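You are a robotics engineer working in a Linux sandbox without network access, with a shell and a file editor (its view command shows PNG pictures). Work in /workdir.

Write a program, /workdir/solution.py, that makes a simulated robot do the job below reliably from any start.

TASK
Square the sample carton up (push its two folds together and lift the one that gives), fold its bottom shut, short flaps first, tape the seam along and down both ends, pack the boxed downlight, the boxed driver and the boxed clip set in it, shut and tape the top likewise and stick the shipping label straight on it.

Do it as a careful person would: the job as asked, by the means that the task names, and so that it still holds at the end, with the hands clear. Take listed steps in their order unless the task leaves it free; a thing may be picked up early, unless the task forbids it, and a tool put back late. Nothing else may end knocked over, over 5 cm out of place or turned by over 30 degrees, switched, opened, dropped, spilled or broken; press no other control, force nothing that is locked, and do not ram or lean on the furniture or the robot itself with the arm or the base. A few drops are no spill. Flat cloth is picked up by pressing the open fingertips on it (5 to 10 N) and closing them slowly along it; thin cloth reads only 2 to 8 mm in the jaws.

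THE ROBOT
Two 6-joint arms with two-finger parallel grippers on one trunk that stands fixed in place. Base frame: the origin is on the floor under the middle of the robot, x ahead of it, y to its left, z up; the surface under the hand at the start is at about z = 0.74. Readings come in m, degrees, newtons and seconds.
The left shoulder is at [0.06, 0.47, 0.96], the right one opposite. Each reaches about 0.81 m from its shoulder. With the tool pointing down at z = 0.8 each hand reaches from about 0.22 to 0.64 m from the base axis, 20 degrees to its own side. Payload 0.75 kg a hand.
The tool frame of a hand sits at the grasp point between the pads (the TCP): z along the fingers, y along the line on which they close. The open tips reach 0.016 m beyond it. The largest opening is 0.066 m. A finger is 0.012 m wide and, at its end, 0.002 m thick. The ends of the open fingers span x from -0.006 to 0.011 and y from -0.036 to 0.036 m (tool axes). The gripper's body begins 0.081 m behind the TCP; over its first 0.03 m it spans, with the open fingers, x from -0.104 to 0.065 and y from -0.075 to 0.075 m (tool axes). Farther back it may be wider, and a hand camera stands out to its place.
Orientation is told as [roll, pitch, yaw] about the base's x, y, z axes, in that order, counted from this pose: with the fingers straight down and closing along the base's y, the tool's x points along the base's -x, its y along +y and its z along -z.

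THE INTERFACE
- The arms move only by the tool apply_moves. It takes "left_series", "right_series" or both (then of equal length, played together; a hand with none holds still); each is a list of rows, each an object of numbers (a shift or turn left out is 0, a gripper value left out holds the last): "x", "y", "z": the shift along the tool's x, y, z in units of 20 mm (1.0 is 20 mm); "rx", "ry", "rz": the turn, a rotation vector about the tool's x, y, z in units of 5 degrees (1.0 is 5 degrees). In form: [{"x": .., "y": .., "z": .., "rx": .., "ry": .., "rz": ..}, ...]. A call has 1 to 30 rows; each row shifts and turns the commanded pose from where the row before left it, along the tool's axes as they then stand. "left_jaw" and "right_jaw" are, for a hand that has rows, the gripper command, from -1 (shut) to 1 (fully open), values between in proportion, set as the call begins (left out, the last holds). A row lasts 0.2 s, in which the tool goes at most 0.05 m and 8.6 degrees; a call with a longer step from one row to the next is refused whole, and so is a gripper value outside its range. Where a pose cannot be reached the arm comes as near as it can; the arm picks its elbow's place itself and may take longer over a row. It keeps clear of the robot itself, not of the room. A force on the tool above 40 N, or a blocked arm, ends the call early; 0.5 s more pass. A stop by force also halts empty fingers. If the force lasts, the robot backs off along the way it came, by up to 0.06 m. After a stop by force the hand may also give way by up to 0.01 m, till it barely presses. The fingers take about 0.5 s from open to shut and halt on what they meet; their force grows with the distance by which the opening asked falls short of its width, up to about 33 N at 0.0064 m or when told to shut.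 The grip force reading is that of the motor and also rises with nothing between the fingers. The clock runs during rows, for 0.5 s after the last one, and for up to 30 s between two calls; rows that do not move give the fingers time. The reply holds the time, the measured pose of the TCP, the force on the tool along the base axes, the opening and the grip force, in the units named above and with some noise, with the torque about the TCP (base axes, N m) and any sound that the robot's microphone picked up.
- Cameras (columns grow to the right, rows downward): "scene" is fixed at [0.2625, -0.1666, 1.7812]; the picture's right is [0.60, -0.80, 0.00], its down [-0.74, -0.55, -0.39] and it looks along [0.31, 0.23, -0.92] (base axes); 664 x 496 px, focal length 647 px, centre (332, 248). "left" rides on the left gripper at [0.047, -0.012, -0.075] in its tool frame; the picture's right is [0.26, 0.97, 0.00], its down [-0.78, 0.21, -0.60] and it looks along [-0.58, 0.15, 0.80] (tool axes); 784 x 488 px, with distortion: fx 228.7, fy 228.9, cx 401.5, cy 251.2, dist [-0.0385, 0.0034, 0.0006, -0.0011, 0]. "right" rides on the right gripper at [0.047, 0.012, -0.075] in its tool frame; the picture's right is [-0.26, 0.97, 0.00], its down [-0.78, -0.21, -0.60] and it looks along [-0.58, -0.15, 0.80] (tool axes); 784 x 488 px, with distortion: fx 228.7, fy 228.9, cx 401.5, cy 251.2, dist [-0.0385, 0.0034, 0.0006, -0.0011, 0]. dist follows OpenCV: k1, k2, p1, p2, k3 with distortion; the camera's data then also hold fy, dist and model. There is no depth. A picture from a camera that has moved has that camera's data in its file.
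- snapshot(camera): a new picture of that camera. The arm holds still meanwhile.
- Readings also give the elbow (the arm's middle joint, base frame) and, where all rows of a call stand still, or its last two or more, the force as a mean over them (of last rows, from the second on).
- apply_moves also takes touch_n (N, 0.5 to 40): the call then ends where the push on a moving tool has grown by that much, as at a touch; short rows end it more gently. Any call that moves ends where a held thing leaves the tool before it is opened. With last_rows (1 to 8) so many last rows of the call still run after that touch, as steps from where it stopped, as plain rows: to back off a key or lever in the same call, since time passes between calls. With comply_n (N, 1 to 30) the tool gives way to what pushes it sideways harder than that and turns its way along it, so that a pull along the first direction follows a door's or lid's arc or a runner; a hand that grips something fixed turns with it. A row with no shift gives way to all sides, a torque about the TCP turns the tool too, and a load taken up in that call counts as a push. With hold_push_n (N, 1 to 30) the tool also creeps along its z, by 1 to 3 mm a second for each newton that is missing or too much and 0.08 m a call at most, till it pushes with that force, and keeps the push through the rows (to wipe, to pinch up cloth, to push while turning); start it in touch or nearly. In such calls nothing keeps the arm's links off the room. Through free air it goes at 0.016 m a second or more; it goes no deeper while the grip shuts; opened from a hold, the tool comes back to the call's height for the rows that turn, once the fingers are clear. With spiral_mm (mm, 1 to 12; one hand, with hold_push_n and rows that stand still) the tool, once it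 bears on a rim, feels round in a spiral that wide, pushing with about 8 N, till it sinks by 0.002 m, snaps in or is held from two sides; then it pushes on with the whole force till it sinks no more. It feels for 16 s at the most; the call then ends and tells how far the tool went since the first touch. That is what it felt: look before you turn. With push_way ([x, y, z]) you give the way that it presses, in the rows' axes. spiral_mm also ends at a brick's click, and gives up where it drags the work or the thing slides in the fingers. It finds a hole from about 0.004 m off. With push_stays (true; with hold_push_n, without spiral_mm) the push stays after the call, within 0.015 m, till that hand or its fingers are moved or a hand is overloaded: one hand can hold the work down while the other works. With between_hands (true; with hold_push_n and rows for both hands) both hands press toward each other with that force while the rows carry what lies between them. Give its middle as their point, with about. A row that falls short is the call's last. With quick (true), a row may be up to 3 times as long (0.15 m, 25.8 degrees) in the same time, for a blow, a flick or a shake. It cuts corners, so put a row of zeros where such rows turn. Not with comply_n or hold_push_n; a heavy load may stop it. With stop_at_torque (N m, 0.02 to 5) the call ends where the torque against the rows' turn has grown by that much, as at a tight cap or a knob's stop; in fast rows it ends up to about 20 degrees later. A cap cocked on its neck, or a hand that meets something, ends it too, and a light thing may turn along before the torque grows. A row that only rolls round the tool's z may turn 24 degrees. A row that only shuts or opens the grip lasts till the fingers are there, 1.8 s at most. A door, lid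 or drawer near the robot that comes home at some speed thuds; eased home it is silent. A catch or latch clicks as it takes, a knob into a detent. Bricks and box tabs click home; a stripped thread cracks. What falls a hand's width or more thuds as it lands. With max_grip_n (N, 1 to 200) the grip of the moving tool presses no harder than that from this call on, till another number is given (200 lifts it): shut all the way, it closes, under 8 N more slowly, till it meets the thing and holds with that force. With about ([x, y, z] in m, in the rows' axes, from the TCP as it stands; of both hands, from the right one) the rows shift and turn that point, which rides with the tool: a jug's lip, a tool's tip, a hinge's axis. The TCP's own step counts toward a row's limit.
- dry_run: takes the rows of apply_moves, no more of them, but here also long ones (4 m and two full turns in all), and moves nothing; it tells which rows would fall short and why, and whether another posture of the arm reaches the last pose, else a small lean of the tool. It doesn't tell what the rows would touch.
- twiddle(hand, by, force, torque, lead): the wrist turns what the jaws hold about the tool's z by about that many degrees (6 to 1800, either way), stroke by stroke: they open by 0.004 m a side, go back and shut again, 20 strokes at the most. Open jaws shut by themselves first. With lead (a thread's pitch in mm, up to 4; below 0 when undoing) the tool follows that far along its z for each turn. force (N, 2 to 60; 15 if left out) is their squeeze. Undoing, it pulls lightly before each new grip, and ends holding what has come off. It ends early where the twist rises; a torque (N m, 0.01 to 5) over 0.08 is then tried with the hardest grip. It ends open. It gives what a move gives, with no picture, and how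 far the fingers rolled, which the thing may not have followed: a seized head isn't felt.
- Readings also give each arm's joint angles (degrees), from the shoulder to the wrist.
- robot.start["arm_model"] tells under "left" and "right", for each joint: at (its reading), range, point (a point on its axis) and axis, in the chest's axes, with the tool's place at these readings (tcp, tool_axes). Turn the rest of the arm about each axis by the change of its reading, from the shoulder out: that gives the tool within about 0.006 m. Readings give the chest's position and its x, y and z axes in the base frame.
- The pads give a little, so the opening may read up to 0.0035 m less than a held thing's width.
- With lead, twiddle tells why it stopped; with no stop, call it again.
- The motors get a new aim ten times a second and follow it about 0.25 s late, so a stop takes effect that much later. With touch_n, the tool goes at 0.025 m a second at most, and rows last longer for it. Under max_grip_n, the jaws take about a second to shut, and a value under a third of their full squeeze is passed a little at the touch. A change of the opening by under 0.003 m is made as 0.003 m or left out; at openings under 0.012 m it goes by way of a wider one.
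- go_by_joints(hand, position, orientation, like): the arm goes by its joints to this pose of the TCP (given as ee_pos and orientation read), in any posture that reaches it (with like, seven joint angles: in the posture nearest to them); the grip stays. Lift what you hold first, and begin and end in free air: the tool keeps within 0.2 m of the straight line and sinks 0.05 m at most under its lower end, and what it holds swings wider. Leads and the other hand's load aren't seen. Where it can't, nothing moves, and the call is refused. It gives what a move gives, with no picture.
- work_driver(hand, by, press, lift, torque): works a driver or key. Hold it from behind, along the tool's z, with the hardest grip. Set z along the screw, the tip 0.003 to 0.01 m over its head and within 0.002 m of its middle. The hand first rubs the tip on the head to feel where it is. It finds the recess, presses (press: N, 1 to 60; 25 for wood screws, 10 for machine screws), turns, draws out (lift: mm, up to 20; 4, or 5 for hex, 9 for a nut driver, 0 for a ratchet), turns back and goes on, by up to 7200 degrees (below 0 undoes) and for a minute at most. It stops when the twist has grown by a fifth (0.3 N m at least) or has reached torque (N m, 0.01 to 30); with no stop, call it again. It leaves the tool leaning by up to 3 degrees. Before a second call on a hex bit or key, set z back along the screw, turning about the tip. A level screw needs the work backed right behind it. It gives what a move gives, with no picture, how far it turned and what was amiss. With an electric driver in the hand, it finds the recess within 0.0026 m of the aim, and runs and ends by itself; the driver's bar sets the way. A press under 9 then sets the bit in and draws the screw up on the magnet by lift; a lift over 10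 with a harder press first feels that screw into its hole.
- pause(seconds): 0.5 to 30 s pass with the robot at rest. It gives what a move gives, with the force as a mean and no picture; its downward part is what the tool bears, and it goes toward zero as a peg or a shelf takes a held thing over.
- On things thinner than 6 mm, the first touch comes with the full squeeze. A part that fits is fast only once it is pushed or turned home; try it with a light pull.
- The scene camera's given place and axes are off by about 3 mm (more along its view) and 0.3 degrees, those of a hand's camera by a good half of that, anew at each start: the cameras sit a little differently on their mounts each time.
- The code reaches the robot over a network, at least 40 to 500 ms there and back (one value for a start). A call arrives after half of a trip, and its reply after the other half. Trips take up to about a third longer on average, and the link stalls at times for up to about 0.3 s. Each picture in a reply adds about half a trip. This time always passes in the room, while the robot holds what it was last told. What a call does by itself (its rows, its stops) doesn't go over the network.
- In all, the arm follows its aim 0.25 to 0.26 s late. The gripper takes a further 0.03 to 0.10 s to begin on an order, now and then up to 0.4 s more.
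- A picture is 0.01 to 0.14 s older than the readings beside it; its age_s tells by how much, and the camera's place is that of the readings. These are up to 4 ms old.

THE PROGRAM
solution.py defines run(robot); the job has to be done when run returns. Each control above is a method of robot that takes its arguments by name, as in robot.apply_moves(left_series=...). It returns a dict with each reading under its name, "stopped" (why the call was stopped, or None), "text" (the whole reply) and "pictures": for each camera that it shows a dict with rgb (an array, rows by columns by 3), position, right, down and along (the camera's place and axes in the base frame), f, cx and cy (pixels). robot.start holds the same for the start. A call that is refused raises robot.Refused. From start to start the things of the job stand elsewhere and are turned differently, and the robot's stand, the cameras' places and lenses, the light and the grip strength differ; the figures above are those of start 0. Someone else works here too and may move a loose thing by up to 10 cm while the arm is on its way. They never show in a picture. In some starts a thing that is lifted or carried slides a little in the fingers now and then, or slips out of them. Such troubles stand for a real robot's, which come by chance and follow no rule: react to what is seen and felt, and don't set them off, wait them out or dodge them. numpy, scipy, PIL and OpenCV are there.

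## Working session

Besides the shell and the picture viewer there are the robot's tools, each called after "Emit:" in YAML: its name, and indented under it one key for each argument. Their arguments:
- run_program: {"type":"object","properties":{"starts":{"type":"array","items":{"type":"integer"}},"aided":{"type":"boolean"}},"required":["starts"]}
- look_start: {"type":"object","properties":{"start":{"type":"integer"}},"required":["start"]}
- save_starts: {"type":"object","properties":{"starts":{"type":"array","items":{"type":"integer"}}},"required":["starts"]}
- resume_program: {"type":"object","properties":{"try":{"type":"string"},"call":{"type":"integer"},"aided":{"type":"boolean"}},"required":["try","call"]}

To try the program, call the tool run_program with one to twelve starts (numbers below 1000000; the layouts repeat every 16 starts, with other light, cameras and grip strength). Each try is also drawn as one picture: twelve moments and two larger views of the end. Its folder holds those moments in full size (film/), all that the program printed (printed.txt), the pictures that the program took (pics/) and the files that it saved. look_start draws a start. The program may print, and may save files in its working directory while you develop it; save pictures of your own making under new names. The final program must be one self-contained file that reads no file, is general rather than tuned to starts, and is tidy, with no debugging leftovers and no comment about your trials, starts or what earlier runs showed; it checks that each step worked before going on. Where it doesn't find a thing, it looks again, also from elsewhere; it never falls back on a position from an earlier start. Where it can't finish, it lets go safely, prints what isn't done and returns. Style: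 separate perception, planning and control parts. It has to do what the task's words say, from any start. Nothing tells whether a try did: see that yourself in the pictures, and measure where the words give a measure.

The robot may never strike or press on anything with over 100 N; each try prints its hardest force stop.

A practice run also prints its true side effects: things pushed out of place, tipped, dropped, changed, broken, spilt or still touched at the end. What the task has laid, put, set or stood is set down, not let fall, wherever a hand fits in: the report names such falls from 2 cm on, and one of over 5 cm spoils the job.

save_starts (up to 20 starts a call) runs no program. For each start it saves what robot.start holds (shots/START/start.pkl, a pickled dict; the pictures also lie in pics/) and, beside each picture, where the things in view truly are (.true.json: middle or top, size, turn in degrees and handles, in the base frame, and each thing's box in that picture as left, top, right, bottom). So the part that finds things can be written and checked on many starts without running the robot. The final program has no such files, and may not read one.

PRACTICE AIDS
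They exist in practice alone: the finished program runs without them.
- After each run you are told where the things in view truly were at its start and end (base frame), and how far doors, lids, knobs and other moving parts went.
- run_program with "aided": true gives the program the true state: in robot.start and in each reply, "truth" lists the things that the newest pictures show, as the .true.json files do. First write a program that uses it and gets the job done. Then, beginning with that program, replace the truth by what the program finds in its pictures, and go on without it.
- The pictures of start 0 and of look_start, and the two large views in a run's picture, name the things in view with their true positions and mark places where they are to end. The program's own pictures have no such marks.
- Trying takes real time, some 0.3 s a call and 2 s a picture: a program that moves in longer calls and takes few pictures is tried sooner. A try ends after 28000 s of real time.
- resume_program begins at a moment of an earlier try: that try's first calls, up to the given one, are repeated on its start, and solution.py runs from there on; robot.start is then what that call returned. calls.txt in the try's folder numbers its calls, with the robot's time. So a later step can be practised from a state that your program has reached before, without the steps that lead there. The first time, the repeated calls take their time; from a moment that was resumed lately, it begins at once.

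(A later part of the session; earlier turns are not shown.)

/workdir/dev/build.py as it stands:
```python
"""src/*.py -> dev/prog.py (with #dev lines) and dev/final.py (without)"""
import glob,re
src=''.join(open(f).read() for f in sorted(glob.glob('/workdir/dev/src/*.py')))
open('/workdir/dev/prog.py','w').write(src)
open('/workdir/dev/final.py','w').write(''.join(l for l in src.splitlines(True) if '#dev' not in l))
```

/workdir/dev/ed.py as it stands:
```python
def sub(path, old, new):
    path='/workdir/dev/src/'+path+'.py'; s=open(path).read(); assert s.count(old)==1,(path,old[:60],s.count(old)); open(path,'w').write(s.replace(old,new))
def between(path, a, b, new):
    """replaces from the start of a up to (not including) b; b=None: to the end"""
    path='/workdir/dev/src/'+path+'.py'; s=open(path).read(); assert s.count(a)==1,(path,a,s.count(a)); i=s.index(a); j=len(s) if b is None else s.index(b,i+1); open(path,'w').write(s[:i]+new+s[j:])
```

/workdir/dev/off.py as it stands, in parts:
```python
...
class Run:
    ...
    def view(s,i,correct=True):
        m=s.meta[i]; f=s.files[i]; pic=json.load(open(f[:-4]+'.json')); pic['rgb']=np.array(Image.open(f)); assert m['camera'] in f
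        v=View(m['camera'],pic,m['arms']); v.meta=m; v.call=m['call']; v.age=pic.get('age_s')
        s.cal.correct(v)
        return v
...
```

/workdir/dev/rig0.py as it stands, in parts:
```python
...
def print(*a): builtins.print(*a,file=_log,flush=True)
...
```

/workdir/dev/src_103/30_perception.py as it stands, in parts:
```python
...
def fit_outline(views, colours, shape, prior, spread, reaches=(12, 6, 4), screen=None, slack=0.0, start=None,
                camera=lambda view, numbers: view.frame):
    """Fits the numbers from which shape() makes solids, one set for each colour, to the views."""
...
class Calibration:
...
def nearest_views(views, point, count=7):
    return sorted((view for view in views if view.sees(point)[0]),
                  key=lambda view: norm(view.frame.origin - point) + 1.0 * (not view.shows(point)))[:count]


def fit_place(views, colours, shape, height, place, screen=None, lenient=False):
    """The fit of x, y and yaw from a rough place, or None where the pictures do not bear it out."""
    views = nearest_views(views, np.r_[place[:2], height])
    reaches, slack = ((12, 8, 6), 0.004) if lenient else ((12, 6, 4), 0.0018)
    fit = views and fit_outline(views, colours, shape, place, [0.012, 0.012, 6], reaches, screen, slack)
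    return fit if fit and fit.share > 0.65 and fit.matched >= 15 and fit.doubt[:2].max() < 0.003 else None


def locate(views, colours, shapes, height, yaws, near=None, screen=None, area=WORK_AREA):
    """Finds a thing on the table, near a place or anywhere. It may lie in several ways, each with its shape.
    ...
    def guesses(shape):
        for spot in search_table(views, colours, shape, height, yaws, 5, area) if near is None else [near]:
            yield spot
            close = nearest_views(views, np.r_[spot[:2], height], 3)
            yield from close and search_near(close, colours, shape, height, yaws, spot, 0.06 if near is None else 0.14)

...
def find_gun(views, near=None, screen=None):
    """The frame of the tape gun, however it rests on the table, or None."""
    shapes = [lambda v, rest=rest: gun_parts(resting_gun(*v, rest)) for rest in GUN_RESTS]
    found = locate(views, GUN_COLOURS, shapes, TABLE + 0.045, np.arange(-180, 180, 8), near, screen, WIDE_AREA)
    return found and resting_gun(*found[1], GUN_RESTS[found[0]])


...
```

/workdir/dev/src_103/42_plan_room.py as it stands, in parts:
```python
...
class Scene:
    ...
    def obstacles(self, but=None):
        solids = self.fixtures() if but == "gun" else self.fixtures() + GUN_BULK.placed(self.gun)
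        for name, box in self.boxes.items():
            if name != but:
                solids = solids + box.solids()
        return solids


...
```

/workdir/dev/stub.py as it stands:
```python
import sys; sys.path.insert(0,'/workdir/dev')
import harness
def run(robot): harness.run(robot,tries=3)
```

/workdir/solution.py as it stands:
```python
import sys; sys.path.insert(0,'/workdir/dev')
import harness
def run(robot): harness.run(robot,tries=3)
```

View /workdir/pics/m.png

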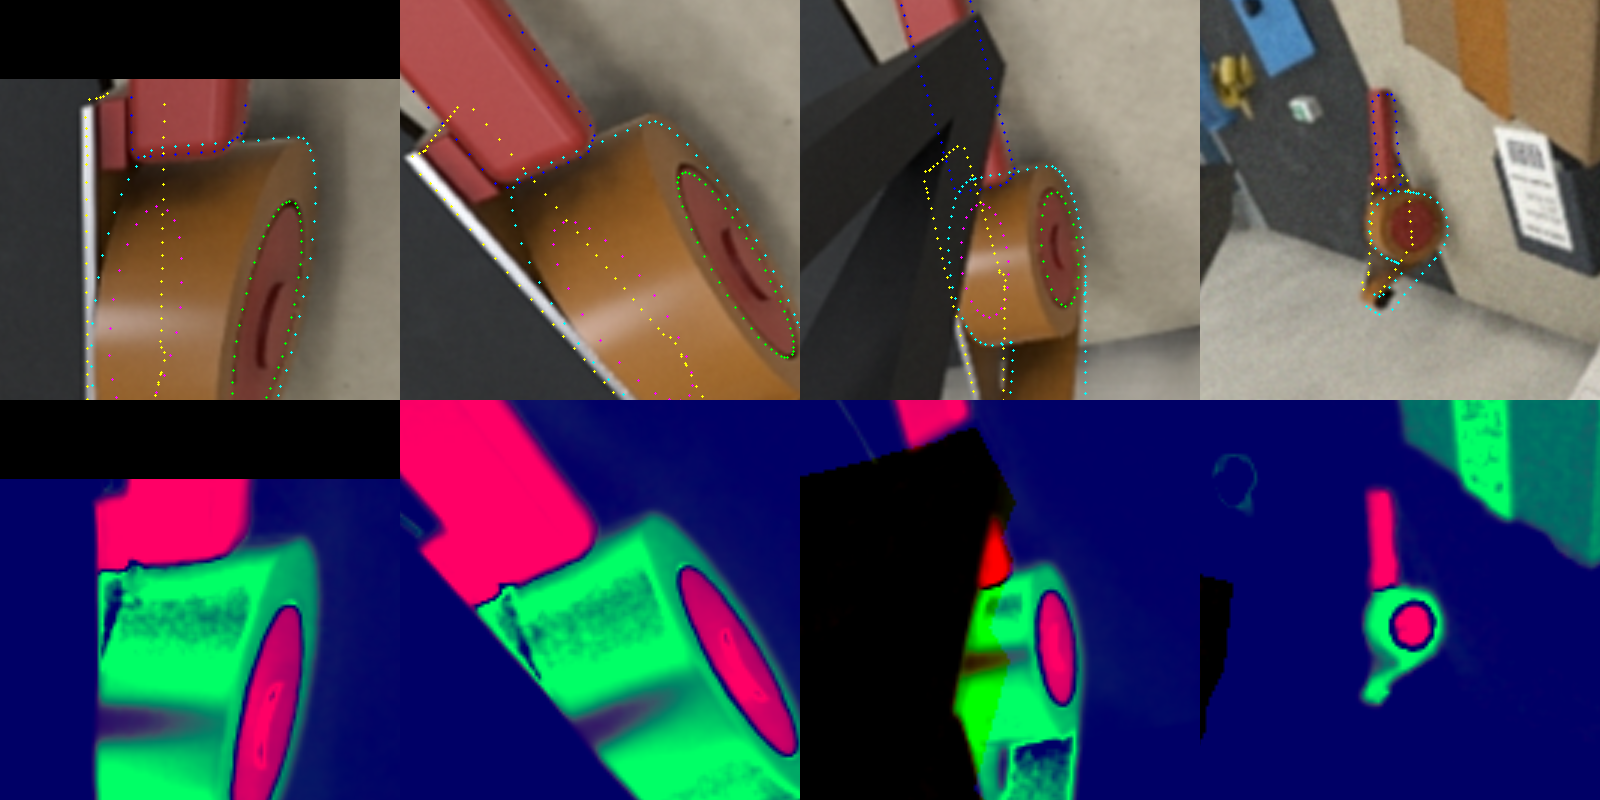

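```bash
cd /workdir; cat > /tmp/e.py <<'E'
from ed import *
between('30_perception','def fit_place(','def locate(','''def fit_place(views, colours, shape, height, place, screen=None, lenient=False, least=0.65):
    """The fit of x, y and yaw from a rough place, or None. The smaller the share that fits, the more edges it takes."""
    views = nearest_views(views, np.r_[place[:2], height])
    if not views:
        return None
    reaches, slack = ((12, 8, 6), 0.004) if lenient else ((12, 6, 4), 0.0018)
    fit = fit_outline(views, colours, shape, place, [0.012, 0.012, 6], reaches, screen, slack)
    enough = fit.share > least and fit.matched >= max(15, 340 - 500 * fit.share)
    return fit if enough and fit.doubt[:2].max() < 0.003 else None


''')
between('30_perception','''    found = []
    for way, shape in enumerate(shapes):''','\n\ndef flat_shape','''    found, trials = [], ((False, 0.65, 1.0), (True, 0.52, 0.65)) if near is None else ((True, 0.65, 1.0),)
    for way, shape in enumerate(shapes):
        for guess in guesses(shape):
            for lenient, least, worth in trials:
                fit = fit_place(views, colours, shape, height, guess, screen, lenient, least)
                if fit:
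                    DEV.fit = fit if not found or worth * fit.share > max(found)[0] else DEV.fit  #dev
                    found.append((worth * fit.share, way, tuple(fit.numbers)))
                    break
            if found and max(found)[0] > 0.85:
                return way, fit.numbers
    return (max(found)[1], np.array(max(found)[2])) if found else None
''')
E
./py /tmp/e.py; python3 dev/build.py; cat > /tmp/t3.py <<'E'
from off import *
class D:
    def log(s,*a): pass
prog.DEV=D()
r=Run('102_start40'); vs=[r.view(i) for i,m in enumerate(r.meta) if 404<m['call']<=422]; S=r.job.scene
t=time.time(); g=find_gun(vs,screen=S.obstacles(but='gun')); f=prog.DEV.fit; print(g and (g.origin*1000,g.yaw,g.axes[2,2]),f.matched,f.expected,time.time()-t)
E
./py /tmp/t3.py & ./py dev/t_boxes.py "102_start3*" | cut -c1-100; wait; cp dev/stub.py solution.py; rm -rf dev/src_103; cp -r dev/src dev/src_103
```

```text
102_start32 5/0/97>5/0/100 5/0/95>5/0/97
102_start34 2/0/100 3/0/100 3/1/85
102_start35 2/0/100 3/0/83
102_start36 8/0/100 7/0/100 9/0/84
102_start37 3/0/93>3/0/100 3/0/97>3/0/100 3/0/71>3/0/88
102_start39 3/0/100 4/0/100
(array([ 679.7, -660.9,  789. ]), -3.3017294140929256, np.float64(1.039915031029623e-16)) 201 320 63.56956481933594
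```

Emit:
run_program:
  starts: [46,37,40,34,36,48,50,51,52,53,54,55]
  aided: true

```text
start 46: the program ran to its end; ended at 1907 s after 998 calls; force stops 0; side effects: none; picture: runs/103_start46/film.png
truly, at the start (base frame, m): sample carton middle [0.413, -0.025, 0.742], turned -68.0 degrees; boxed downlight middle [0.536, 0.162, 0.761], turned -4.0 degrees; sample carton inside top [0.372, -0.042, 0.828], turned -68.0 degrees; boxed driver middle [0.61, 0.044, 0.756], turned -107.0 degrees; boxed clip set middle [0.585, 0.306, 0.755], turned -115.0 degrees; shipping label middle [0.68, -0.275, 0.815], turned -115.0 degrees; sample carton back bottom flap middle [0.39, -0.217, 0.752], turned to 0.0 degrees (shut 90.0, open 0.0); sample carton front bottom flap middle [0.326, -0.06, 0.742], turned to 0.0 degrees (shut 90.0, open 0.0); sample carton left bottom flap middle [0.316, -0.026, 0.749], turned to 0.0 degrees (shut 90.0, open 0.0); sample carton left top flap middle [0.483, 0.042, 0.749], turned to 0.0 degrees (shut 90.0, open 0.0); sample carton left wall middle [0.4, 0.008, 0.749], turned to 2.0 degrees (shut 90.0, open 0.0); sample carton back wall middle [0.477, -0.182, 0.752], turned to 178.0 degrees (shut 90.0, open 0.0); sample carton front top flap middle [0.5, 0.011, 0.742], turned to 0.0 degrees (shut 90.0, open 0.0); sample carton back top flap middle [0.564, -0.147, 0.752], turned to 0.0 degrees (shut 90.0, open 0.0); red tape gun middle [0.371, -0.418, 0.769], turned 6.0 degrees; leaflet middle [0.764, 0.056, 0.873], turned -90.0 degrees
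truly, at the end (base frame, m): sample carton middle [0.351, -0.123, 0.792], turned 150.0 degrees; shipping label middle [0.371, -0.083, 0.845], turned -120.0 degrees; red tape gun middle [0.362, -0.414, 0.769], turned 9.0 degrees
truly, parts that move: sample carton back bottom flap turns from 90 (shut) to 0 (open) degrees: 0 at the start, -1.5 to 90.4 on the way, 89.9 at the end; sample carton front bottom flap turns from 90 (shut) to 0 (open) degrees: 0 at the start, -1.5 to 90.4 on the way, 90 at the end; sample carton left bottom flap turns from 90 (shut) to 0 (open) degrees: 0 at the start, 0 to 154 on the way, 89.7 at the end; sample carton left top flap turns from 90 (shut) to 0 (open) degrees: 0 at the start, 0 to 124.4 on the way, 89.8 at the end; sample carton left wall turns from 90 (shut) to 0 (open) degrees: 2 at the start, 2 to 135 on the way, 87.9 at the end; sample carton back wall turns from 90 (shut) to 0 (open) degrees: 178 at the start, 45 to 178 on the way, 92.1 at the end; sample carton front top flap turns from 90 (shut) to 0 (open) degrees: 0 at the start, -2.6 to 90.3 on the way, 90.1 at the end; sample carton back top flap turns from 90 (shut) to 0 (open) degrees: 0 at the start, -2.1 to 90.3 on the way, 89.9 at the end
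Trouble: the clip set is not to be seen

start 37: the program ran to its end; ended at 1783 s after 934 calls; force stops 0; side effects: none; picture: runs/103_start37/film.png
truly, at the start (base frame, m): sample carton middle [0.375, 0.131, 0.742], turned -90.0 degrees; boxed downlight middle [0.588, 0.186, 0.761], turned -106.0 degrees; sample carton inside top [0.33, 0.131, 0.828], turned -90.0 degrees; boxed driver middle [0.493, 0.364, 0.756], turned 97.0 degrees; boxed clip set middle [0.281, 0.358, 0.755], turned -4.0 degrees; shipping label middle [0.61, -0.154, 0.815], turned -90.0 degrees; sample carton back bottom flap middle [0.281, -0.039, 0.752], turned to 0.0 degrees (shut 90.0, open 0.0); sample carton back wall middle [0.375, -0.039, 0.752], turned to 178.0 degrees (shut 90.0, open 0.0); sample carton front bottom flap middle [0.281, 0.131, 0.742], turned to 0.0 degrees (shut 90.0, open 0.0); sample carton left bottom flap middle [0.285, 0.166, 0.749], turned to 0.0 degrees (shut 90.0, open 0.0); sample carton left wall middle [0.375, 0.166, 0.749], turned to 2.0 degrees (shut 90.0, open 0.0); sample carton back top flap middle [0.469, -0.039, 0.752], turned to 0.0 degrees (shut 90.0, open 0.0); sample carton front top flap middle [0.469, 0.131, 0.742], turned to 0.0 degrees (shut 90.0, open 0.0); sample carton left top flap middle [0.465, 0.166, 0.749], turned to 0.0 degrees (shut 90.0, open 0.0); red tape gun middle [0.399, -0.307, 0.769], turned 5.0 degrees; label feeder middle [0.636, -0.154, 0.777], turned -90.0 degrees
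truly, at the end (base frame, m): sample carton middle [0.345, -0.069, 0.792], turned 150.0 degrees; shipping label middle [0.364, -0.026, 0.845], turned -120.0 degrees; red tape gun middle [0.403, -0.312, 0.769], turned 9.0 degrees
truly, parts that move: sample carton back bottom flap turns from 90 (shut) to 0 (open) degrees: 0 at the start, -0.1 to 90.4 on the way, 89.9 at the end; sample carton back wall turns from 90 (shut) to 0 (open) degrees: 178 at the start, 45 to 178 on the way, 92.1 at the end; sample carton front bottom flap turns from 90 (shut) to 0 (open) degrees: 0 at the start, 0 to 90.4 on the way, 90 at the end; sample carton left bottom flap turns from 90 (shut) to 0 (open) degrees: 0 at the start, 0 to 153.6 on the way, 89.7 at the end; sample carton left wall turns from 90 (shut) to 0 (open) degrees: 2 at the start, 2 to 135 on the way, 87.9 at the end; sample carton back top flap turns from 90 (shut) to 0 (open) degrees: 0 at the start, -3.9 to 90.3 on the way, 89.9 at the end; sample carton front top flap turns from 90 (shut) to 0 (open) degrees: 0 at the start, -2.4 to 90.3 on the way, 90.1 at the end; sample carton left top flap turns from 90 (shut) to 0 (open) degrees: 0 at the start, 0 to 124.4 on the way, 89.9 at the end

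start 40: the program ran to its end; ended at 1934 s after 914 calls; force stops 0; side effects: none; picture: runs/103_start40/film.png
truly, at the start (base frame, m): sample carton middle [0.391, -0.049, 0.742], turned -79.0 degrees; boxed downlight middle [0.553, 0.284, 0.761], turned 2.0 degrees; sample carton inside top [0.347, -0.058, 0.828], turned -79.0 degrees; boxed driver middle [0.575, 0.043, 0.756], turned -52.0 degrees; boxed clip set middle [0.278, 0.346, 0.755], turned -19.0 degrees; shipping label middle [0.628, -0.265, 0.815], turned -97.0 degrees; sample carton front bottom flap middle [0.299, -0.067, 0.742], turned to 0.0 degrees (shut 90.0, open 0.0); sample carton left bottom flap middle [0.296, -0.032, 0.749], turned to 0.0 degrees (shut 90.0, open 0.0); sample carton left wall middle [0.385, -0.015, 0.749], turned to 2.0 degrees (shut 90.0, open 0.0); sample carton back bottom flap middle [0.33, -0.234, 0.752], turned to 0.0 degrees (shut 90.0, open 0.0); sample carton back wall middle [0.423, -0.216, 0.752], turned to 178.0 degrees (shut 90.0, open 0.0); sample carton left top flap middle [0.473, 0.002, 0.749], turned to 0.0 degrees (shut 90.0, open 0.0); sample carton front top flap middle [0.483, -0.032, 0.742], turned to 0.0 degrees (shut 90.0, open 0.0); sample carton back top flap middle [0.515, -0.199, 0.752], turned to 0.0 degrees (shut 90.0, open 0.0); label feeder middle [0.653, -0.268, 0.777], turned -97.0 degrees
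truly, at the end (base frame, m): sample carton middle [0.353, -0.119, 0.792], turned 150.0 degrees; shipping label middle [0.37, -0.073, 0.845], turned -119.0 degrees; red tape gun middle [0.484, -0.477, 0.769], turned -6.0 degrees
truly, parts that move: sample carton front bottom flap turns from 90 (shut) to 0 (open) degrees: 0 at the start, 0 to 90.4 on the way, 90 at the end; sample carton left bottom flap turns from 90 (shut) to 0 (open) degrees: 0 at the start, 0 to 154.1 on the way, 89.7 at the end; sample carton left wall turns from 90 (shut) to 0 (open) degrees: 2 at the start, 2 to 135 on the way, 87.9 at the end; sample carton back bottom flap turns from 90 (shut) to 0 (open) degrees: 0 at the start, -0.1 to 90.4 on the way, 89.8 at the end; sample carton back wall turns from 90 (shut) to 0 (open) degrees: 178 at the start, 45 to 178 on the way, 92.1 at the end; sample carton left top flap turns from 90 (shut) to 0 (open) degrees: 0 at the start, 0 to 120.4 on the way, 89.8 at the end; sample carton front top flap turns from 90 (shut) to 0 (open) degrees: 0 at the start, -2.9 to 90.3 on the way, 90.1 at the end; sample carton back top flap turns from 90 (shut) to 0 (open) degrees: 0 at the start, -1.5 to 90.3 on the way, 89.9 at the end
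Trouble: a move was stopped: stopped in row 22 (right hand): the arm was blocked; the commanded pose is now the measured one

start 34: the program ran to its end; ended at 2354 s after 1061 calls; force stops 1, the hardest at 55 N; side effects: none; picture: runs/103_start34/film.png
truly, at the start (base frame, m): sample carton middle [0.375, -0.019, 0.742], turned -90.0 degrees; boxed downlight middle [0.459, 0.278, 0.761], turned -105.0 degrees; sample carton inside top [0.33, -0.019, 0.828], turned -90.0 degrees; boxed driver middle [0.582, -0.021, 0.756], turned 45.0 degrees; boxed clip set middle [0.221, 0.209, 0.755], turned -92.0 degrees; shipping label middle [0.61, -0.304, 0.815], turned -90.0 degrees; sample carton back wall middle [0.375, -0.189, 0.752], turned to 178.0 degrees (shut 90.0, open 0.0); sample carton back bottom flap middle [0.281, -0.189, 0.752], turned to 0.0 degrees (shut 90.0, open 0.0); sample carton front bottom flap middle [0.281, -0.019, 0.742], turned to 0.0 degrees (shut 90.0, open 0.0); sample carton left bottom flap middle [0.285, 0.016, 0.749], turned to 0.0 degrees (shut 90.0, open 0.0); sample carton left wall middle [0.375, 0.016, 0.749], turned to 2.0 degrees (shut 90.0, open 0.0); sample carton back top flap middle [0.469, -0.189, 0.752], turned to 0.0 degrees (shut 90.0, open 0.0); sample carton left top flap middle [0.465, 0.016, 0.749], turned to 0.0 degrees (shut 90.0, open 0.0); sample carton front top flap middle [0.469, -0.019, 0.742], turned to 0.0 degrees (shut 90.0, open 0.0); leaflet middle [0.764, 0.056, 0.873], turned -90.0 degrees; red tape gun middle [0.399, -0.457, 0.769], turned 5.0 degrees
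truly, at the end (base frame, m): sample carton middle [0.347, -0.122, 0.792], turned 151.0 degrees; shipping label middle [0.366, -0.079, 0.845], turned -120.0 degrees; red tape gun middle [0.404, -0.455, 0.769], turned 5.0 degrees
truly, parts that move: sample carton back wall turns from 90 (shut) to 0 (open) degrees: 178 at the start, 45 to 178 on the way, 92 at the end; sample carton back bottom flap turns from 90 (shut) to 0 (open) degrees: 0 at the start, 0 to 90.4 on the way, 89.9 at the end; sample carton front bottom flap turns from 90 (shut) to 0 (open) degrees: 0 at the start, -0.1 to 90.4 on the way, 90 at the end; sample carton left bottom flap turns from 90 (shut) to 0 (open) degrees: 0 at the start, 0 to 154.2 on the way, 89.7 at the end; sample carton left wall turns from 90 (shut) to 0 (open) degrees: 2 at the start, 2 to 135 on the way, 88 at the end; sample carton back top flap turns from 90 (shut) to 0 (open) degrees: 0 at the start, -3.6 to 90.3 on the way, 89.9 at the end; sample carton left top flap turns from 90 (shut) to 0 (open) degrees: 0 at the start, 0 to 124.4 on the way, 89.8 at the end; sample carton front top flap turns from 90 (shut) to 0 (open) degrees: 0 at the start, -3.2 to 90.3 on the way, 90.1 at the end
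Trouble: a move was stopped: stopped in row 5 (left hand): the force on the tool passed its limit at 55 N (the readings are from after the stop); the commanded pose is now the measured one

start 36: the program ran to its end; ended at 2269 s after 987 calls; force stops 0; side effects: none; picture: runs/103_start36/film.png
truly, at the start (base frame, m): sample carton middle [0.394, -0.026, 0.742], turned -96.0 degrees; boxed downlight middle [0.493, 0.248, 0.761], turned -69.0 degrees; sample carton inside top [0.35, -0.021, 0.828], turned -96.0 degrees; boxed driver middle [0.589, 0.053, 0.756], turned 93.0 degrees; boxed clip set middle [0.275, 0.23, 0.755], turned 177.0 degrees; shipping label middle [0.584, -0.246, 0.815], turned -89.0 degrees; sample carton back bottom flap middle [0.282, -0.185, 0.752], turned to 0.0 degrees (shut 90.0, open 0.0); sample carton back wall middle [0.376, -0.195, 0.752], turned to 178.0 degrees (shut 90.0, open 0.0); sample carton front bottom flap middle [0.301, -0.016, 0.742], turned to 0.0 degrees (shut 90.0, open 0.0); sample carton left bottom flap middle [0.308, 0.019, 0.749], turned to 0.0 degrees (shut 90.0, open 0.0); sample carton left wall middle [0.398, 0.009, 0.749], turned to 2.0 degrees (shut 90.0, open 0.0); sample carton back top flap middle [0.469, -0.205, 0.752], turned to 0.0 degrees (shut 90.0, open 0.0); sample carton front top flap middle [0.487, -0.036, 0.742], turned to 0.0 degrees (shut 90.0, open 0.0); sample carton left top flap middle [0.487, -0.001, 0.749], turned to 0.0 degrees (shut 90.0, open 0.0); label feeder middle [0.61, -0.246, 0.777], turned -89.0 degrees; red tape gun middle [0.456, -0.438, 0.769], turned 6.0 degrees
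truly, at the end (base frame, m): sample carton middle [0.346, -0.125, 0.792], turned 151.0 degrees; shipping label middle [0.361, -0.078, 0.845], turned -119.0 degrees; red tape gun middle [0.451, -0.435, 0.769], turned 6.0 degrees
truly, parts that move: sample carton back bottom flap turns from 90 (shut) to 0 (open) degrees: 0 at the start, -0.3 to 90.4 on the way, 89.9 at the end; sample carton back wall turns from 90 (shut) to 0 (open) degrees: 178 at the start, 45 to 178 on the way, 92.1 at the end; sample carton front bottom flap turns from 90 (shut) to 0 (open) degrees: 0 at the start, -0.2 to 90.4 on the way, 90 at the end; sample carton left bottom flap turns from 90 (shut) to 0 (open) degrees: 0 at the start, 0 to 154.5 on the way, 89.7 at the end; sample carton left wall turns from 90 (shut) to 0 (open) degrees: 2 at the start, 2 to 135 on the way, 87.9 at the end; sample carton back top flap turns from 90 (shut) to 0 (open) degrees: 0 at the start, -2.3 to 90.3 on the way, 89.8 at the end; sample carton front top flap turns from 90 (shut) to 0 (open) degrees: 0 at the start, -2.5 to 90.3 on the way, 90 at the end; sample carton left top flap turns from 90 (shut) to 0 (open) degrees: 0 at the start, 0 to 124.4 on the way, 89.7 at the end
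Trouble: a move was stopped: stopped in row 4 (left hand): the held thing left the tool; the commanded pose is now the measured one

start 48: the program ran to its end; ended at 2336 s after 1093 calls; force stops 0; side effects: none; picture: runs/103_start48/film.png
truly, at the start (base frame, m): sample carton middle [0.475, 0.081, 0.742], turned -90.0 degrees; boxed downlight middle [0.659, 0.42, 0.761], turned 134.0 degrees; sample carton inside top [0.43, 0.081, 0.828], turned -90.0 degrees; boxed driver middle [0.39, 0.306, 0.756], turned -177.0 degrees; boxed clip set middle [0.688, 0.228, 0.755], turned -43.0 degrees; shipping label middle [0.71, -0.204, 0.815], turned -90.0 degrees; sample carton left bottom flap middle [0.385, 0.116, 0.749], turned to 0.0 degrees (shut 90.0, open 0.0); sample carton back bottom flap middle [0.381, -0.089, 0.752], turned to 0.0 degrees (shut 90.0, open 0.0); sample carton left wall middle [0.475, 0.116, 0.749], turned to 2.0 degrees (shut 90.0, open 0.0); sample carton front bottom flap middle [0.381, 0.081, 0.742], turned to 0.0 degrees (shut 90.0, open 0.0); sample carton back wall middle [0.475, -0.089, 0.752], turned to 178.0 degrees (shut 90.0, open 0.0); sample carton left top flap middle [0.565, 0.116, 0.749], turned to 0.0 degrees (shut 90.0, open 0.0); sample carton front top flap middle [0.569, 0.081, 0.742], turned to 0.0 degrees (shut 90.0, open 0.0); sample carton back top flap middle [0.569, -0.089, 0.752], turned to 0.0 degrees (shut 90.0, open 0.0)
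truly, at the end (base frame, m): sample carton middle [0.377, -0.116, 0.792], turned 150.0 degrees; shipping label middle [0.395, -0.071, 0.845], turned -120.0 degrees
truly, parts that move: sample carton left bottom flap turns from 90 (shut) to 0 (open) degrees: 0 at the start, 0 to 153.9 on the way, 89.8 at the end; sample carton back bottom flap turns from 90 (shut) to 0 (open) degrees: 0 at the start, -0.4 to 90.4 on the way, 90 at the end; sample carton left wall turns from 90 (shut) to 0 (open) degrees: 2 at the start, 2 to 135 on the way, 87.7 at the end; sample carton front bottom flap turns from 90 (shut) to 0 (open) degrees: 0 at the start, -0.1 to 90.4 on the way, 90 at the end; sample carton back wall turns from 90 (shut) to 0 (open) degrees: 178 at the start, 45 to 178 on the way, 92.3 at the end; sample carton left top flap turns from 90 (shut) to 0 (open) degrees: 0 at the start, 0 to 124.4 on the way, 89.8 at the end; sample carton front top flap turns from 90 (shut) to 0 (open) degrees: 0 at the start, -2.3 to 90.3 on the way, 90.1 at the end; sample carton back top flap turns from 90 (shut) to 0 (open) degrees: 0 at the start, -1.7 to 90.3 on the way, 89.9 at the end
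Trouble: a move was stopped: stopped in row 4 (left hand): the held thing left the tool; the commanded pose is now the measured one
Trouble: the left arm's joints cannot follow at [0.4 0.  1. ]: [  49.   54.   17.   18.  109. -127.]
Trouble: a move was stopped: stopped in row 4 (left hand): the held thing left the tool; the commanded pose is now the measured one
Trouble: a move was stopped: stopped in row 5 (right hand): the held thing left the tool; the commanded pose is now the measured one

start 50: the program ran to its end; ended at 1974 s after 999 calls; force stops 0; side effects: none; picture: runs/103_start50/film.png
truly, at the start (base frame, m): sample carton middle [0.375, -0.019, 0.742], turned -90.0 degrees; boxed downlight middle [0.459, 0.278, 0.761], turned -105.0 degrees; sample carton inside top [0.33, -0.019, 0.828], turned -90.0 degrees; boxed driver middle [0.582, -0.021, 0.756], turned 45.0 degrees; boxed clip set middle [0.221, 0.209, 0.755], turned -92.0 degrees; shipping label middle [0.61, -0.304, 0.815], turned -90.0 degrees; sample carton front bottom flap middle [0.281, -0.019, 0.742], turned to 0.0 degrees (shut 90.0, open 0.0); sample carton left bottom flap middle [0.285, 0.016, 0.749], turned to 0.0 degrees (shut 90.0, open 0.0); sample carton back bottom flap middle [0.281, -0.189, 0.752], turned to 0.0 degrees (shut 90.0, open 0.0); sample carton left wall middle [0.375, 0.016, 0.749], turned to 2.0 degrees (shut 90.0, open 0.0); sample carton back wall middle [0.375, -0.189, 0.752], turned to 178.0 degrees (shut 90.0, open 0.0); sample carton left top flap middle [0.465, 0.016, 0.749], turned to 0.0 degrees (shut 90.0, open 0.0); sample carton front top flap middle [0.469, -0.019, 0.742], turned to 0.0 degrees (shut 90.0,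 open 0.0); sample carton back top flap middle [0.469, -0.189, 0.752], turned to 0.0 degrees (shut 90.0, open 0.0)
truly, at the end (base frame, m): sample carton middle [0.345, -0.12, 0.792], turned 150.0 degrees; shipping label middle [0.365, -0.075, 0.845], turned -120.0 degrees; red tape gun middle [0.394, -0.447, 0.769], turned 7.0 degrees
truly, parts that move: sample carton front bottom flap turns from 90 (shut) to 0 (open) degrees: 0 at the start, 0 to 90.4 on the way, 90 at the end; sample carton left bottom flap turns from 90 (shut) to 0 (open) degrees: 0 at the start, 0 to 154.2 on the way, 89.7 at the end; sample carton back bottom flap turns from 90 (shut) to 0 (open) degrees: 0 at the start, -0.2 to 90.4 on the way, 89.9 at the end; sample carton left wall turns from 90 (shut) to 0 (open) degrees: 2 at the start, 2 to 135 on the way, 88 at the end; sample carton back wall turns from 90 (shut) to 0 (open) degrees: 178 at the start, 45 to 178 on the way, 92 at the end; sample carton left top flap turns from 90 (shut) to 0 (open) degrees: 0 at the start, 0 to 124.3 on the way, 89.8 at the end; sample carton front top flap turns from 90 (shut) to 0 (open) degrees: 0 at the start, -2.6 to 90.3 on the way, 90.1 at the end; sample carton back top flap turns from 90 (shut) to 0 (open) degrees: 0 at the start, -3.5 to 90.3 on the way, 89.9 at the end
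Trouble: the clip set is not in the hand

start 51: the program ran to its end; ended at 1934 s after 980 calls; force stops 0; side effects: none; picture: runs/103_start51/film.png
truly, at the start (base frame, m): sample carton middle [0.375, -0.019, 0.742], turned -90.0 degrees; boxed downlight middle [0.511, 0.307, 0.761], turned -18.0 degrees; sample carton inside top [0.33, -0.019, 0.828], turned -90.0 degrees; boxed driver middle [0.406, 0.17, 0.756], turned 120.0 degrees; boxed clip set middle [0.256, 0.273, 0.755], turned -83.0 degrees; shipping label middle [0.61, -0.304, 0.815], turned -90.0 degrees; sample carton back wall middle [0.375, -0.189, 0.752], turned to 178.0 degrees (shut 90.0, open 0.0); sample carton front bottom flap middle [0.281, -0.019, 0.742], turned to 0.0 degrees (shut 90.0, open 0.0); sample carton back bottom flap middle [0.281, -0.189, 0.752], turned to 0.0 degrees (shut 90.0, open 0.0); sample carton left wall middle [0.375, 0.016, 0.749], turned to 2.0 degrees (shut 90.0, open 0.0); sample carton left bottom flap middle [0.285, 0.016, 0.749], turned to 0.0 degrees (shut 90.0, open 0.0); sample carton front top flap middle [0.469, -0.019, 0.742], turned to 0.0 degrees (shut 90.0, open 0.0); sample carton back top flap middle [0.469, -0.189, 0.752], turned to 0.0 degrees (shut 90.0, open 0.0); sample carton left top flap middle [0.465, 0.016, 0.749], turned to 0.0 degrees (shut 90.0, open 0.0); leaflet middle [0.764, 0.056, 0.873], turned -90.0 degrees; label feeder middle [0.636, -0.304, 0.777], turned -90.0 degrees
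truly, at the end (base frame, m): sample carton middle [0.344, -0.121, 0.792], turned 150.0 degrees; shipping label middle [0.363, -0.076, 0.845], turned -120.0 degrees; red tape gun middle [0.398, -0.453, 0.769], turned 4.0 degrees
truly, parts that move: sample carton back wall turns from 90 (shut) to 0 (open) degrees: 178 at the start, 45 to 178 on the way, 91.9 at the end; sample carton front bottom flap turns from 90 (shut) to 0 (open) degrees: 0 at the start, -0.3 to 90.4 on the way, 90 at the end; sample carton back bottom flap turns from 90 (shut) to 0 (open) degrees: 0 at the start, -0.3 to 90.4 on the way, 89.9 at the end; sample carton left wall turns from 90 (shut) to 0 (open) degrees: 2 at the start, 2 to 135 on the way, 88.1 at the end; sample carton left bottom flap turns from 90 (shut) to 0 (open) degrees: 0 at the start, 0 to 153.9 on the way, 89.7 at the end; sample carton front top flap turns from 90 (shut) to 0 (open) degrees: 0 at the start, -3.2 to 90.3 on the way, 90.1 at the end; sample carton back top flap turns from 90 (shut) to 0 (open) degrees: 0 at the start, -1.2 to 90.3 on the way, 89.9 at the end; sample carton left top flap turns from 90 (shut) to 0 (open) degrees: 0 at the start, 0 to 123.3 on the way, 89.8 at the end
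Trouble: the driver is not in the hand

start 52: the program ran to its end; ended at 2202 s after 971 calls; force stops 0; side effects: none; picture: runs/103_start52/film.png
truly, at the start (base frame, m): boxed downlight middle [0.493, 0.248, 0.761], turned -69.0 degrees; sample carton inside top [0.35, -0.021, 0.828], turned -96.0 degrees; boxed driver middle [0.589, 0.053, 0.756], turned 93.0 degrees; boxed clip set middle [0.275, 0.23, 0.755], turned 177.0 degrees; shipping label middle [0.584, -0.246, 0.815], turned -89.0 degrees; sample carton back wall middle [0.376, -0.195, 0.752], turned to 178.0 degrees (shut 90.0, open 0.0); sample carton back bottom flap middle [0.282, -0.185, 0.752], turned to 0.0 degrees (shut 90.0, open 0.0); sample carton back top flap middle [0.469, -0.205, 0.752], turned to 0.0 degrees (shut 90.0, open 0.0); sample carton front bottom flap middle [0.301, -0.016, 0.742], turned to 0.0 degrees (shut 90.0, open 0.0); sample carton left wall middle [0.398, 0.009, 0.749], turned to 2.0 degrees (shut 90.0, open 0.0); sample carton front top flap middle [0.487, -0.036, 0.742], turned to 0.0 degrees (shut 90.0, open 0.0); sample carton left bottom flap middle [0.308, 0.019, 0.749], turned to 0.0 degrees (shut 90.0, open 0.0); sample carton left top flap middle [0.487, -0.001, 0.749], turned to 0.0 degrees (shut 90.0, open 0.0); label feeder middle [0.61, -0.246, 0.777], turned -89.0 degrees; red tape gun middle [0.456, -0.438, 0.769], turned 6.0 degrees; leaflet middle [0.73, 0.047, 0.873], turned -91.0 degrees
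truly, at the end (base frame, m): sample carton middle [0.345, -0.12, 0.792], turned 151.0 degrees; shipping label middle [0.365, -0.08, 0.845], turned -120.0 degrees; red tape gun middle [0.455, -0.439, 0.769], turned 4.0 degrees
truly, parts that move: sample carton back wall turns from 90 (shut) to 0 (open) degrees: 178 at the start, 45 to 178 on the way, 92 at the end; sample carton back bottom flap turns from 90 (shut) to 0 (open) degrees: 0 at the start, -0.3 to 90.4 on the way, 89.9 at the end; sample carton back top flap turns from 90 (shut) to 0 (open) degrees: 0 at the start, -3.6 to 90.3 on the way, 89.8 at the end; sample carton front bottom flap turns from 90 (shut) to 0 (open) degrees: 0 at the start, -0.2 to 90.4 on the way, 90 at the end; sample carton left wall turns from 90 (shut) to 0 (open) degrees: 2 at the start, 2 to 135 on the way, 88 at the end; sample carton front top flap turns from 90 (shut) to 0 (open) degrees: 0 at the start, -3 to 90.3 on the way, 90 at the end; sample carton left bottom flap turns from 90 (shut) to 0 (open) degrees: 0 at the start, 0 to 154.9 on the way, 89.7 at the end; sample carton left top flap turns from 90 (shut) to 0 (open) degrees: 0 at the start, 0 to 122.6 on the way, 89.7 at the end
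Trouble: the downlight is not in the hand

start 53: the program ran to its end; ended at 2047 s after 914 calls; force stops 0; side effects: none; picture: runs/103_start53/film.png
truly, at the start (base frame, m): sample carton middle [0.375, 0.131, 0.742], turned -90.0 degrees; boxed downlight middle [0.588, 0.186, 0.761], turned -106.0 degrees; sample carton inside top [0.33, 0.131, 0.828], turned -90.0 degrees; boxed driver middle [0.493, 0.364, 0.756], turned 97.0 degrees; boxed clip set middle [0.281, 0.358, 0.755], turned -4.0 degrees; shipping label middle [0.61, -0.154, 0.815], turned -90.0 degrees; sample carton back bottom flap middle [0.281, -0.039, 0.752], turned to 0.0 degrees (shut 90.0, open 0.0); sample carton back wall middle [0.375, -0.039, 0.752], turned to 178.0 degrees (shut 90.0, open 0.0); sample carton left wall middle [0.375, 0.166, 0.749], turned to 2.0 degrees (shut 90.0, open 0.0); sample carton left bottom flap middle [0.285, 0.166, 0.749], turned to 0.0 degrees (shut 90.0, open 0.0); sample carton left top flap middle [0.465, 0.166, 0.749], turned to 0.0 degrees (shut 90.0, open 0.0); sample carton front bottom flap middle [0.281, 0.131, 0.742], turned to 0.0 degrees (shut 90.0, open 0.0); sample carton back top flap middle [0.469, -0.039, 0.752], turned to 0.0 degrees (shut 90.0, open 0.0); sample carton front top flap middle [0.469, 0.131, 0.742], turned to 0.0 degrees (shut 90.0, open 0.0); red tape gun middle [0.399, -0.307, 0.769], turned 5.0 degrees
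truly, at the end (base frame, m): sample carton middle [0.348, -0.067, 0.792], turned 151.0 degrees; shipping label middle [0.367, -0.024, 0.845], turned -120.0 degrees; red tape gun middle [0.398, -0.298, 0.769], turned 7.0 degrees
truly, parts that move: sample carton back bottom flap turns from 90 (shut) to 0 (open) degrees: 0 at the start, -0.2 to 90.4 on the way, 89.9 at the end; sample carton back wall turns from 90 (shut) to 0 (open) degrees: 178 at the start, 45 to 178 on the way, 92.1 at the end; sample carton left wall turns from 90 (shut) to 0 (open) degrees: 2 at the start, 2 to 135 on the way, 87.9 at the end; sample carton left bottom flap turns from 90 (shut) to 0 (open) degrees: 0 at the start, 0 to 154.3 on the way, 89.7 at the end; sample carton left top flap turns from 90 (shut) to 0 (open) degrees: 0 at the start, 0 to 124.4 on the way, 89.8 at the end; sample carton front bottom flap turns from 90 (shut) to 0 (open) degrees: 0 at the start, 0 to 90.4 on the way, 90 at the end; sample carton back top flap turns from 90 (shut) to 0 (open) degrees: 0 at the start, -3.4 to 90.3 on the way, 89.9 at the end; sample carton front top flap turns from 90 (shut) to 0 (open) degrees: 0 at the start, -3 to 90.3 on the way, 90.1 at the end

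start 54: the program ran to its end; ended at 1787 s after 934 calls; force stops 0; side effects: none; picture: runs/103_start54/film.png
truly, at the start (base frame, m): sample carton middle [0.425, -0.069, 0.742], turned -90.0 degrees; boxed downlight middle [0.558, 0.236, 0.761], turned 100.0 degrees; sample carton inside top [0.38, -0.069, 0.828], turned -90.0 degrees; boxed driver middle [0.455, 0.196, 0.756], turned -94.0 degrees; boxed clip set middle [0.348, 0.267, 0.755], turned -172.0 degrees; shipping label middle [0.66, -0.354, 0.815], turned -90.0 degrees; sample carton back wall middle [0.425, -0.239, 0.752], turned to 178.0 degrees (shut 90.0, open 0.0); sample carton back bottom flap middle [0.331, -0.239, 0.752], turned to 0.0 degrees (shut 90.0, open 0.0); sample carton back top flap middle [0.519, -0.239, 0.752], turned to 0.0 degrees (shut 90.0, open 0.0); sample carton front bottom flap middle [0.331, -0.069, 0.742], turned to 0.0 degrees (shut 90.0, open 0.0); sample carton left wall middle [0.425, -0.034, 0.749], turned to 2.0 degrees (shut 90.0, open 0.0); sample carton left bottom flap middle [0.335, -0.034, 0.749], turned to 0.0 degrees (shut 90.0, open 0.0); sample carton front top flap middle [0.519, -0.069, 0.742], turned to 0.0 degrees (shut 90.0, open 0.0); sample carton left top flap middle [0.515, -0.034, 0.749], turned to 0.0 degrees (shut 90.0, open 0.0); red tape gun middle [0.449, -0.507, 0.769], turned 5.0 degrees; label feeder middle [0.686, -0.354, 0.777], turned -90.0 degrees
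truly, at the end (base frame, m): sample carton middle [0.348, -0.114, 0.792], turned 150.0 degrees; shipping label middle [0.367, -0.072, 0.845], turned -121.0 degrees; red tape gun middle [0.437, -0.502, 0.769], turned 8.0 degrees
truly, parts that move: sample carton back wall turns from 90 (shut) to 0 (open) degrees: 178 at the start, 45 to 178 on the way, 92.1 at the end; sample carton back bottom flap turns from 90 (shut) to 0 (open) degrees: 0 at the start, -0.2 to 90.4 on the way, 89.9 at the end; sample carton back top flap turns from 90 (shut) to 0 (open) degrees: 0 at the start, -1.6 to 90.3 on the way, 89.9 at the end; sample carton front bottom flap turns from 90 (shut) to 0 (open) degrees: 0 at the start, -0.1 to 90.4 on the way, 90 at the end; sample carton left wall turns from 90 (shut) to 0 (open) degrees: 2 at the start, 2 to 135 on the way, 87.9 at the end; sample carton left bottom flap turns from 90 (shut) to 0 (open) degrees: 0 at the start, 0 to 153.7 on the way, 89.7 at the end; sample carton front top flap turns from 90 (shut) to 0 (open) degrees: 0 at the start, -3 to 90.3 on the way, 90.1 at the end; sample carton left top flap turns from 90 (shut) to 0 (open) degrees: 0 at the start, 0 to 124.4 on the way, 89.9 at the end

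start 55: the program ran to its end; ended at 2004 s after 987 calls; force stops 0; side effects: none; picture: runs/103_start55/film.png
truly, at the start (base frame, m): sample carton middle [0.407, -0.105, 0.742], turned -85.0 degrees; boxed downlight middle [0.489, 0.127, 0.761], turned 63.0 degrees; sample carton inside top [0.362, -0.109, 0.828], turned -85.0 degrees; boxed driver middle [0.293, 0.184, 0.756], turned -12.0 degrees; boxed clip set middle [0.301, 0.083, 0.755], turned -99.0 degrees; shipping label middle [0.67, -0.392, 0.815], turned -99.0 degrees; sample carton back bottom flap middle [0.327, -0.283, 0.752], turned to 0.0 degrees (shut 90.0, open 0.0); sample carton back wall middle [0.421, -0.275, 0.752], turned to 178.0 degrees (shut 90.0, open 0.0); sample carton front bottom flap middle [0.313, -0.113, 0.742], turned to 0.0 degrees (shut 90.0, open 0.0); sample carton right bottom flap middle [0.334, -0.317, 0.745], turned to -0.0 degrees (shut 90.0, open 0.0); sample carton right wall middle [0.424, -0.31, 0.745], turned to 2.0 degrees (shut 90.0, open 0.0); sample carton left bottom flap middle [0.314, -0.078, 0.749], turned to 0.0 degrees (shut 90.0, open 0.0); sample carton left wall middle [0.404, -0.07, 0.749], turned to 2.0 degrees (shut 90.0, open 0.0); sample carton back top flap middle [0.514, -0.267, 0.752], turned to 0.0 degrees (shut 90.0, open 0.0); sample carton front top flap middle [0.5, -0.098, 0.742], turned to 0.0 degrees (shut 90.0, open 0.0); sample carton right top flap middle [0.514, -0.302, 0.745], turned to -0.0 degrees (shut 90.0, open 0.0)
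truly, at the end (base frame, m): sample carton middle [0.349, -0.117, 0.792], turned 149.0 degrees; shipping label middle [0.365, -0.075, 0.845], turned -125.0 degrees; red tape gun middle [0.373, -0.607, 0.769], turned 7.0 degrees
truly, parts that move: sample carton back bottom flap turns from 90 (shut) to 0 (open) degrees: 0 at the start, -0.6 to 90.4 on the way, 90.1 at the end; sample carton back wall turns from 90 (shut) to 0 (open) degrees: 178 at the start, 45 to 178 on the way, 92.2 at the end; sample carton front bottom flap turns from 90 (shut) to 0 (open) degrees: 0 at the start, 0 to 90.4 on the way, 90.1 at the end; sample carton right bottom flap turns from 90 (shut) to 0 (open) degrees: -0 at the start, -0 to 153.8 on the way, 89.7 at the end; sample carton right wall turns from 90 (shut) to 0 (open) degrees: 2 at the start, 2 to 135 on the way, 87.8 at the end; sample carton left bottom flap turns from 90 (shut) to 0 (open) degrees: 0 at the start, 0 to 154.2 on the way, 89.7 at the end; sample carton left wall turns from 90 (shut) to 0 (open) degrees: 2 at the start, 2 to 135 on the way, 87.8 at the end; sample carton back top flap turns from 90 (shut) to 0 (open) degrees: 0 at the start, -4.2 to 90.3 on the way, 89.9 at the end
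Trouble: the downlight has been moved
Trouble: a move was stopped: stopped in row 4 (left hand): the held thing left the tool; the commanded pose is now the measured one
```

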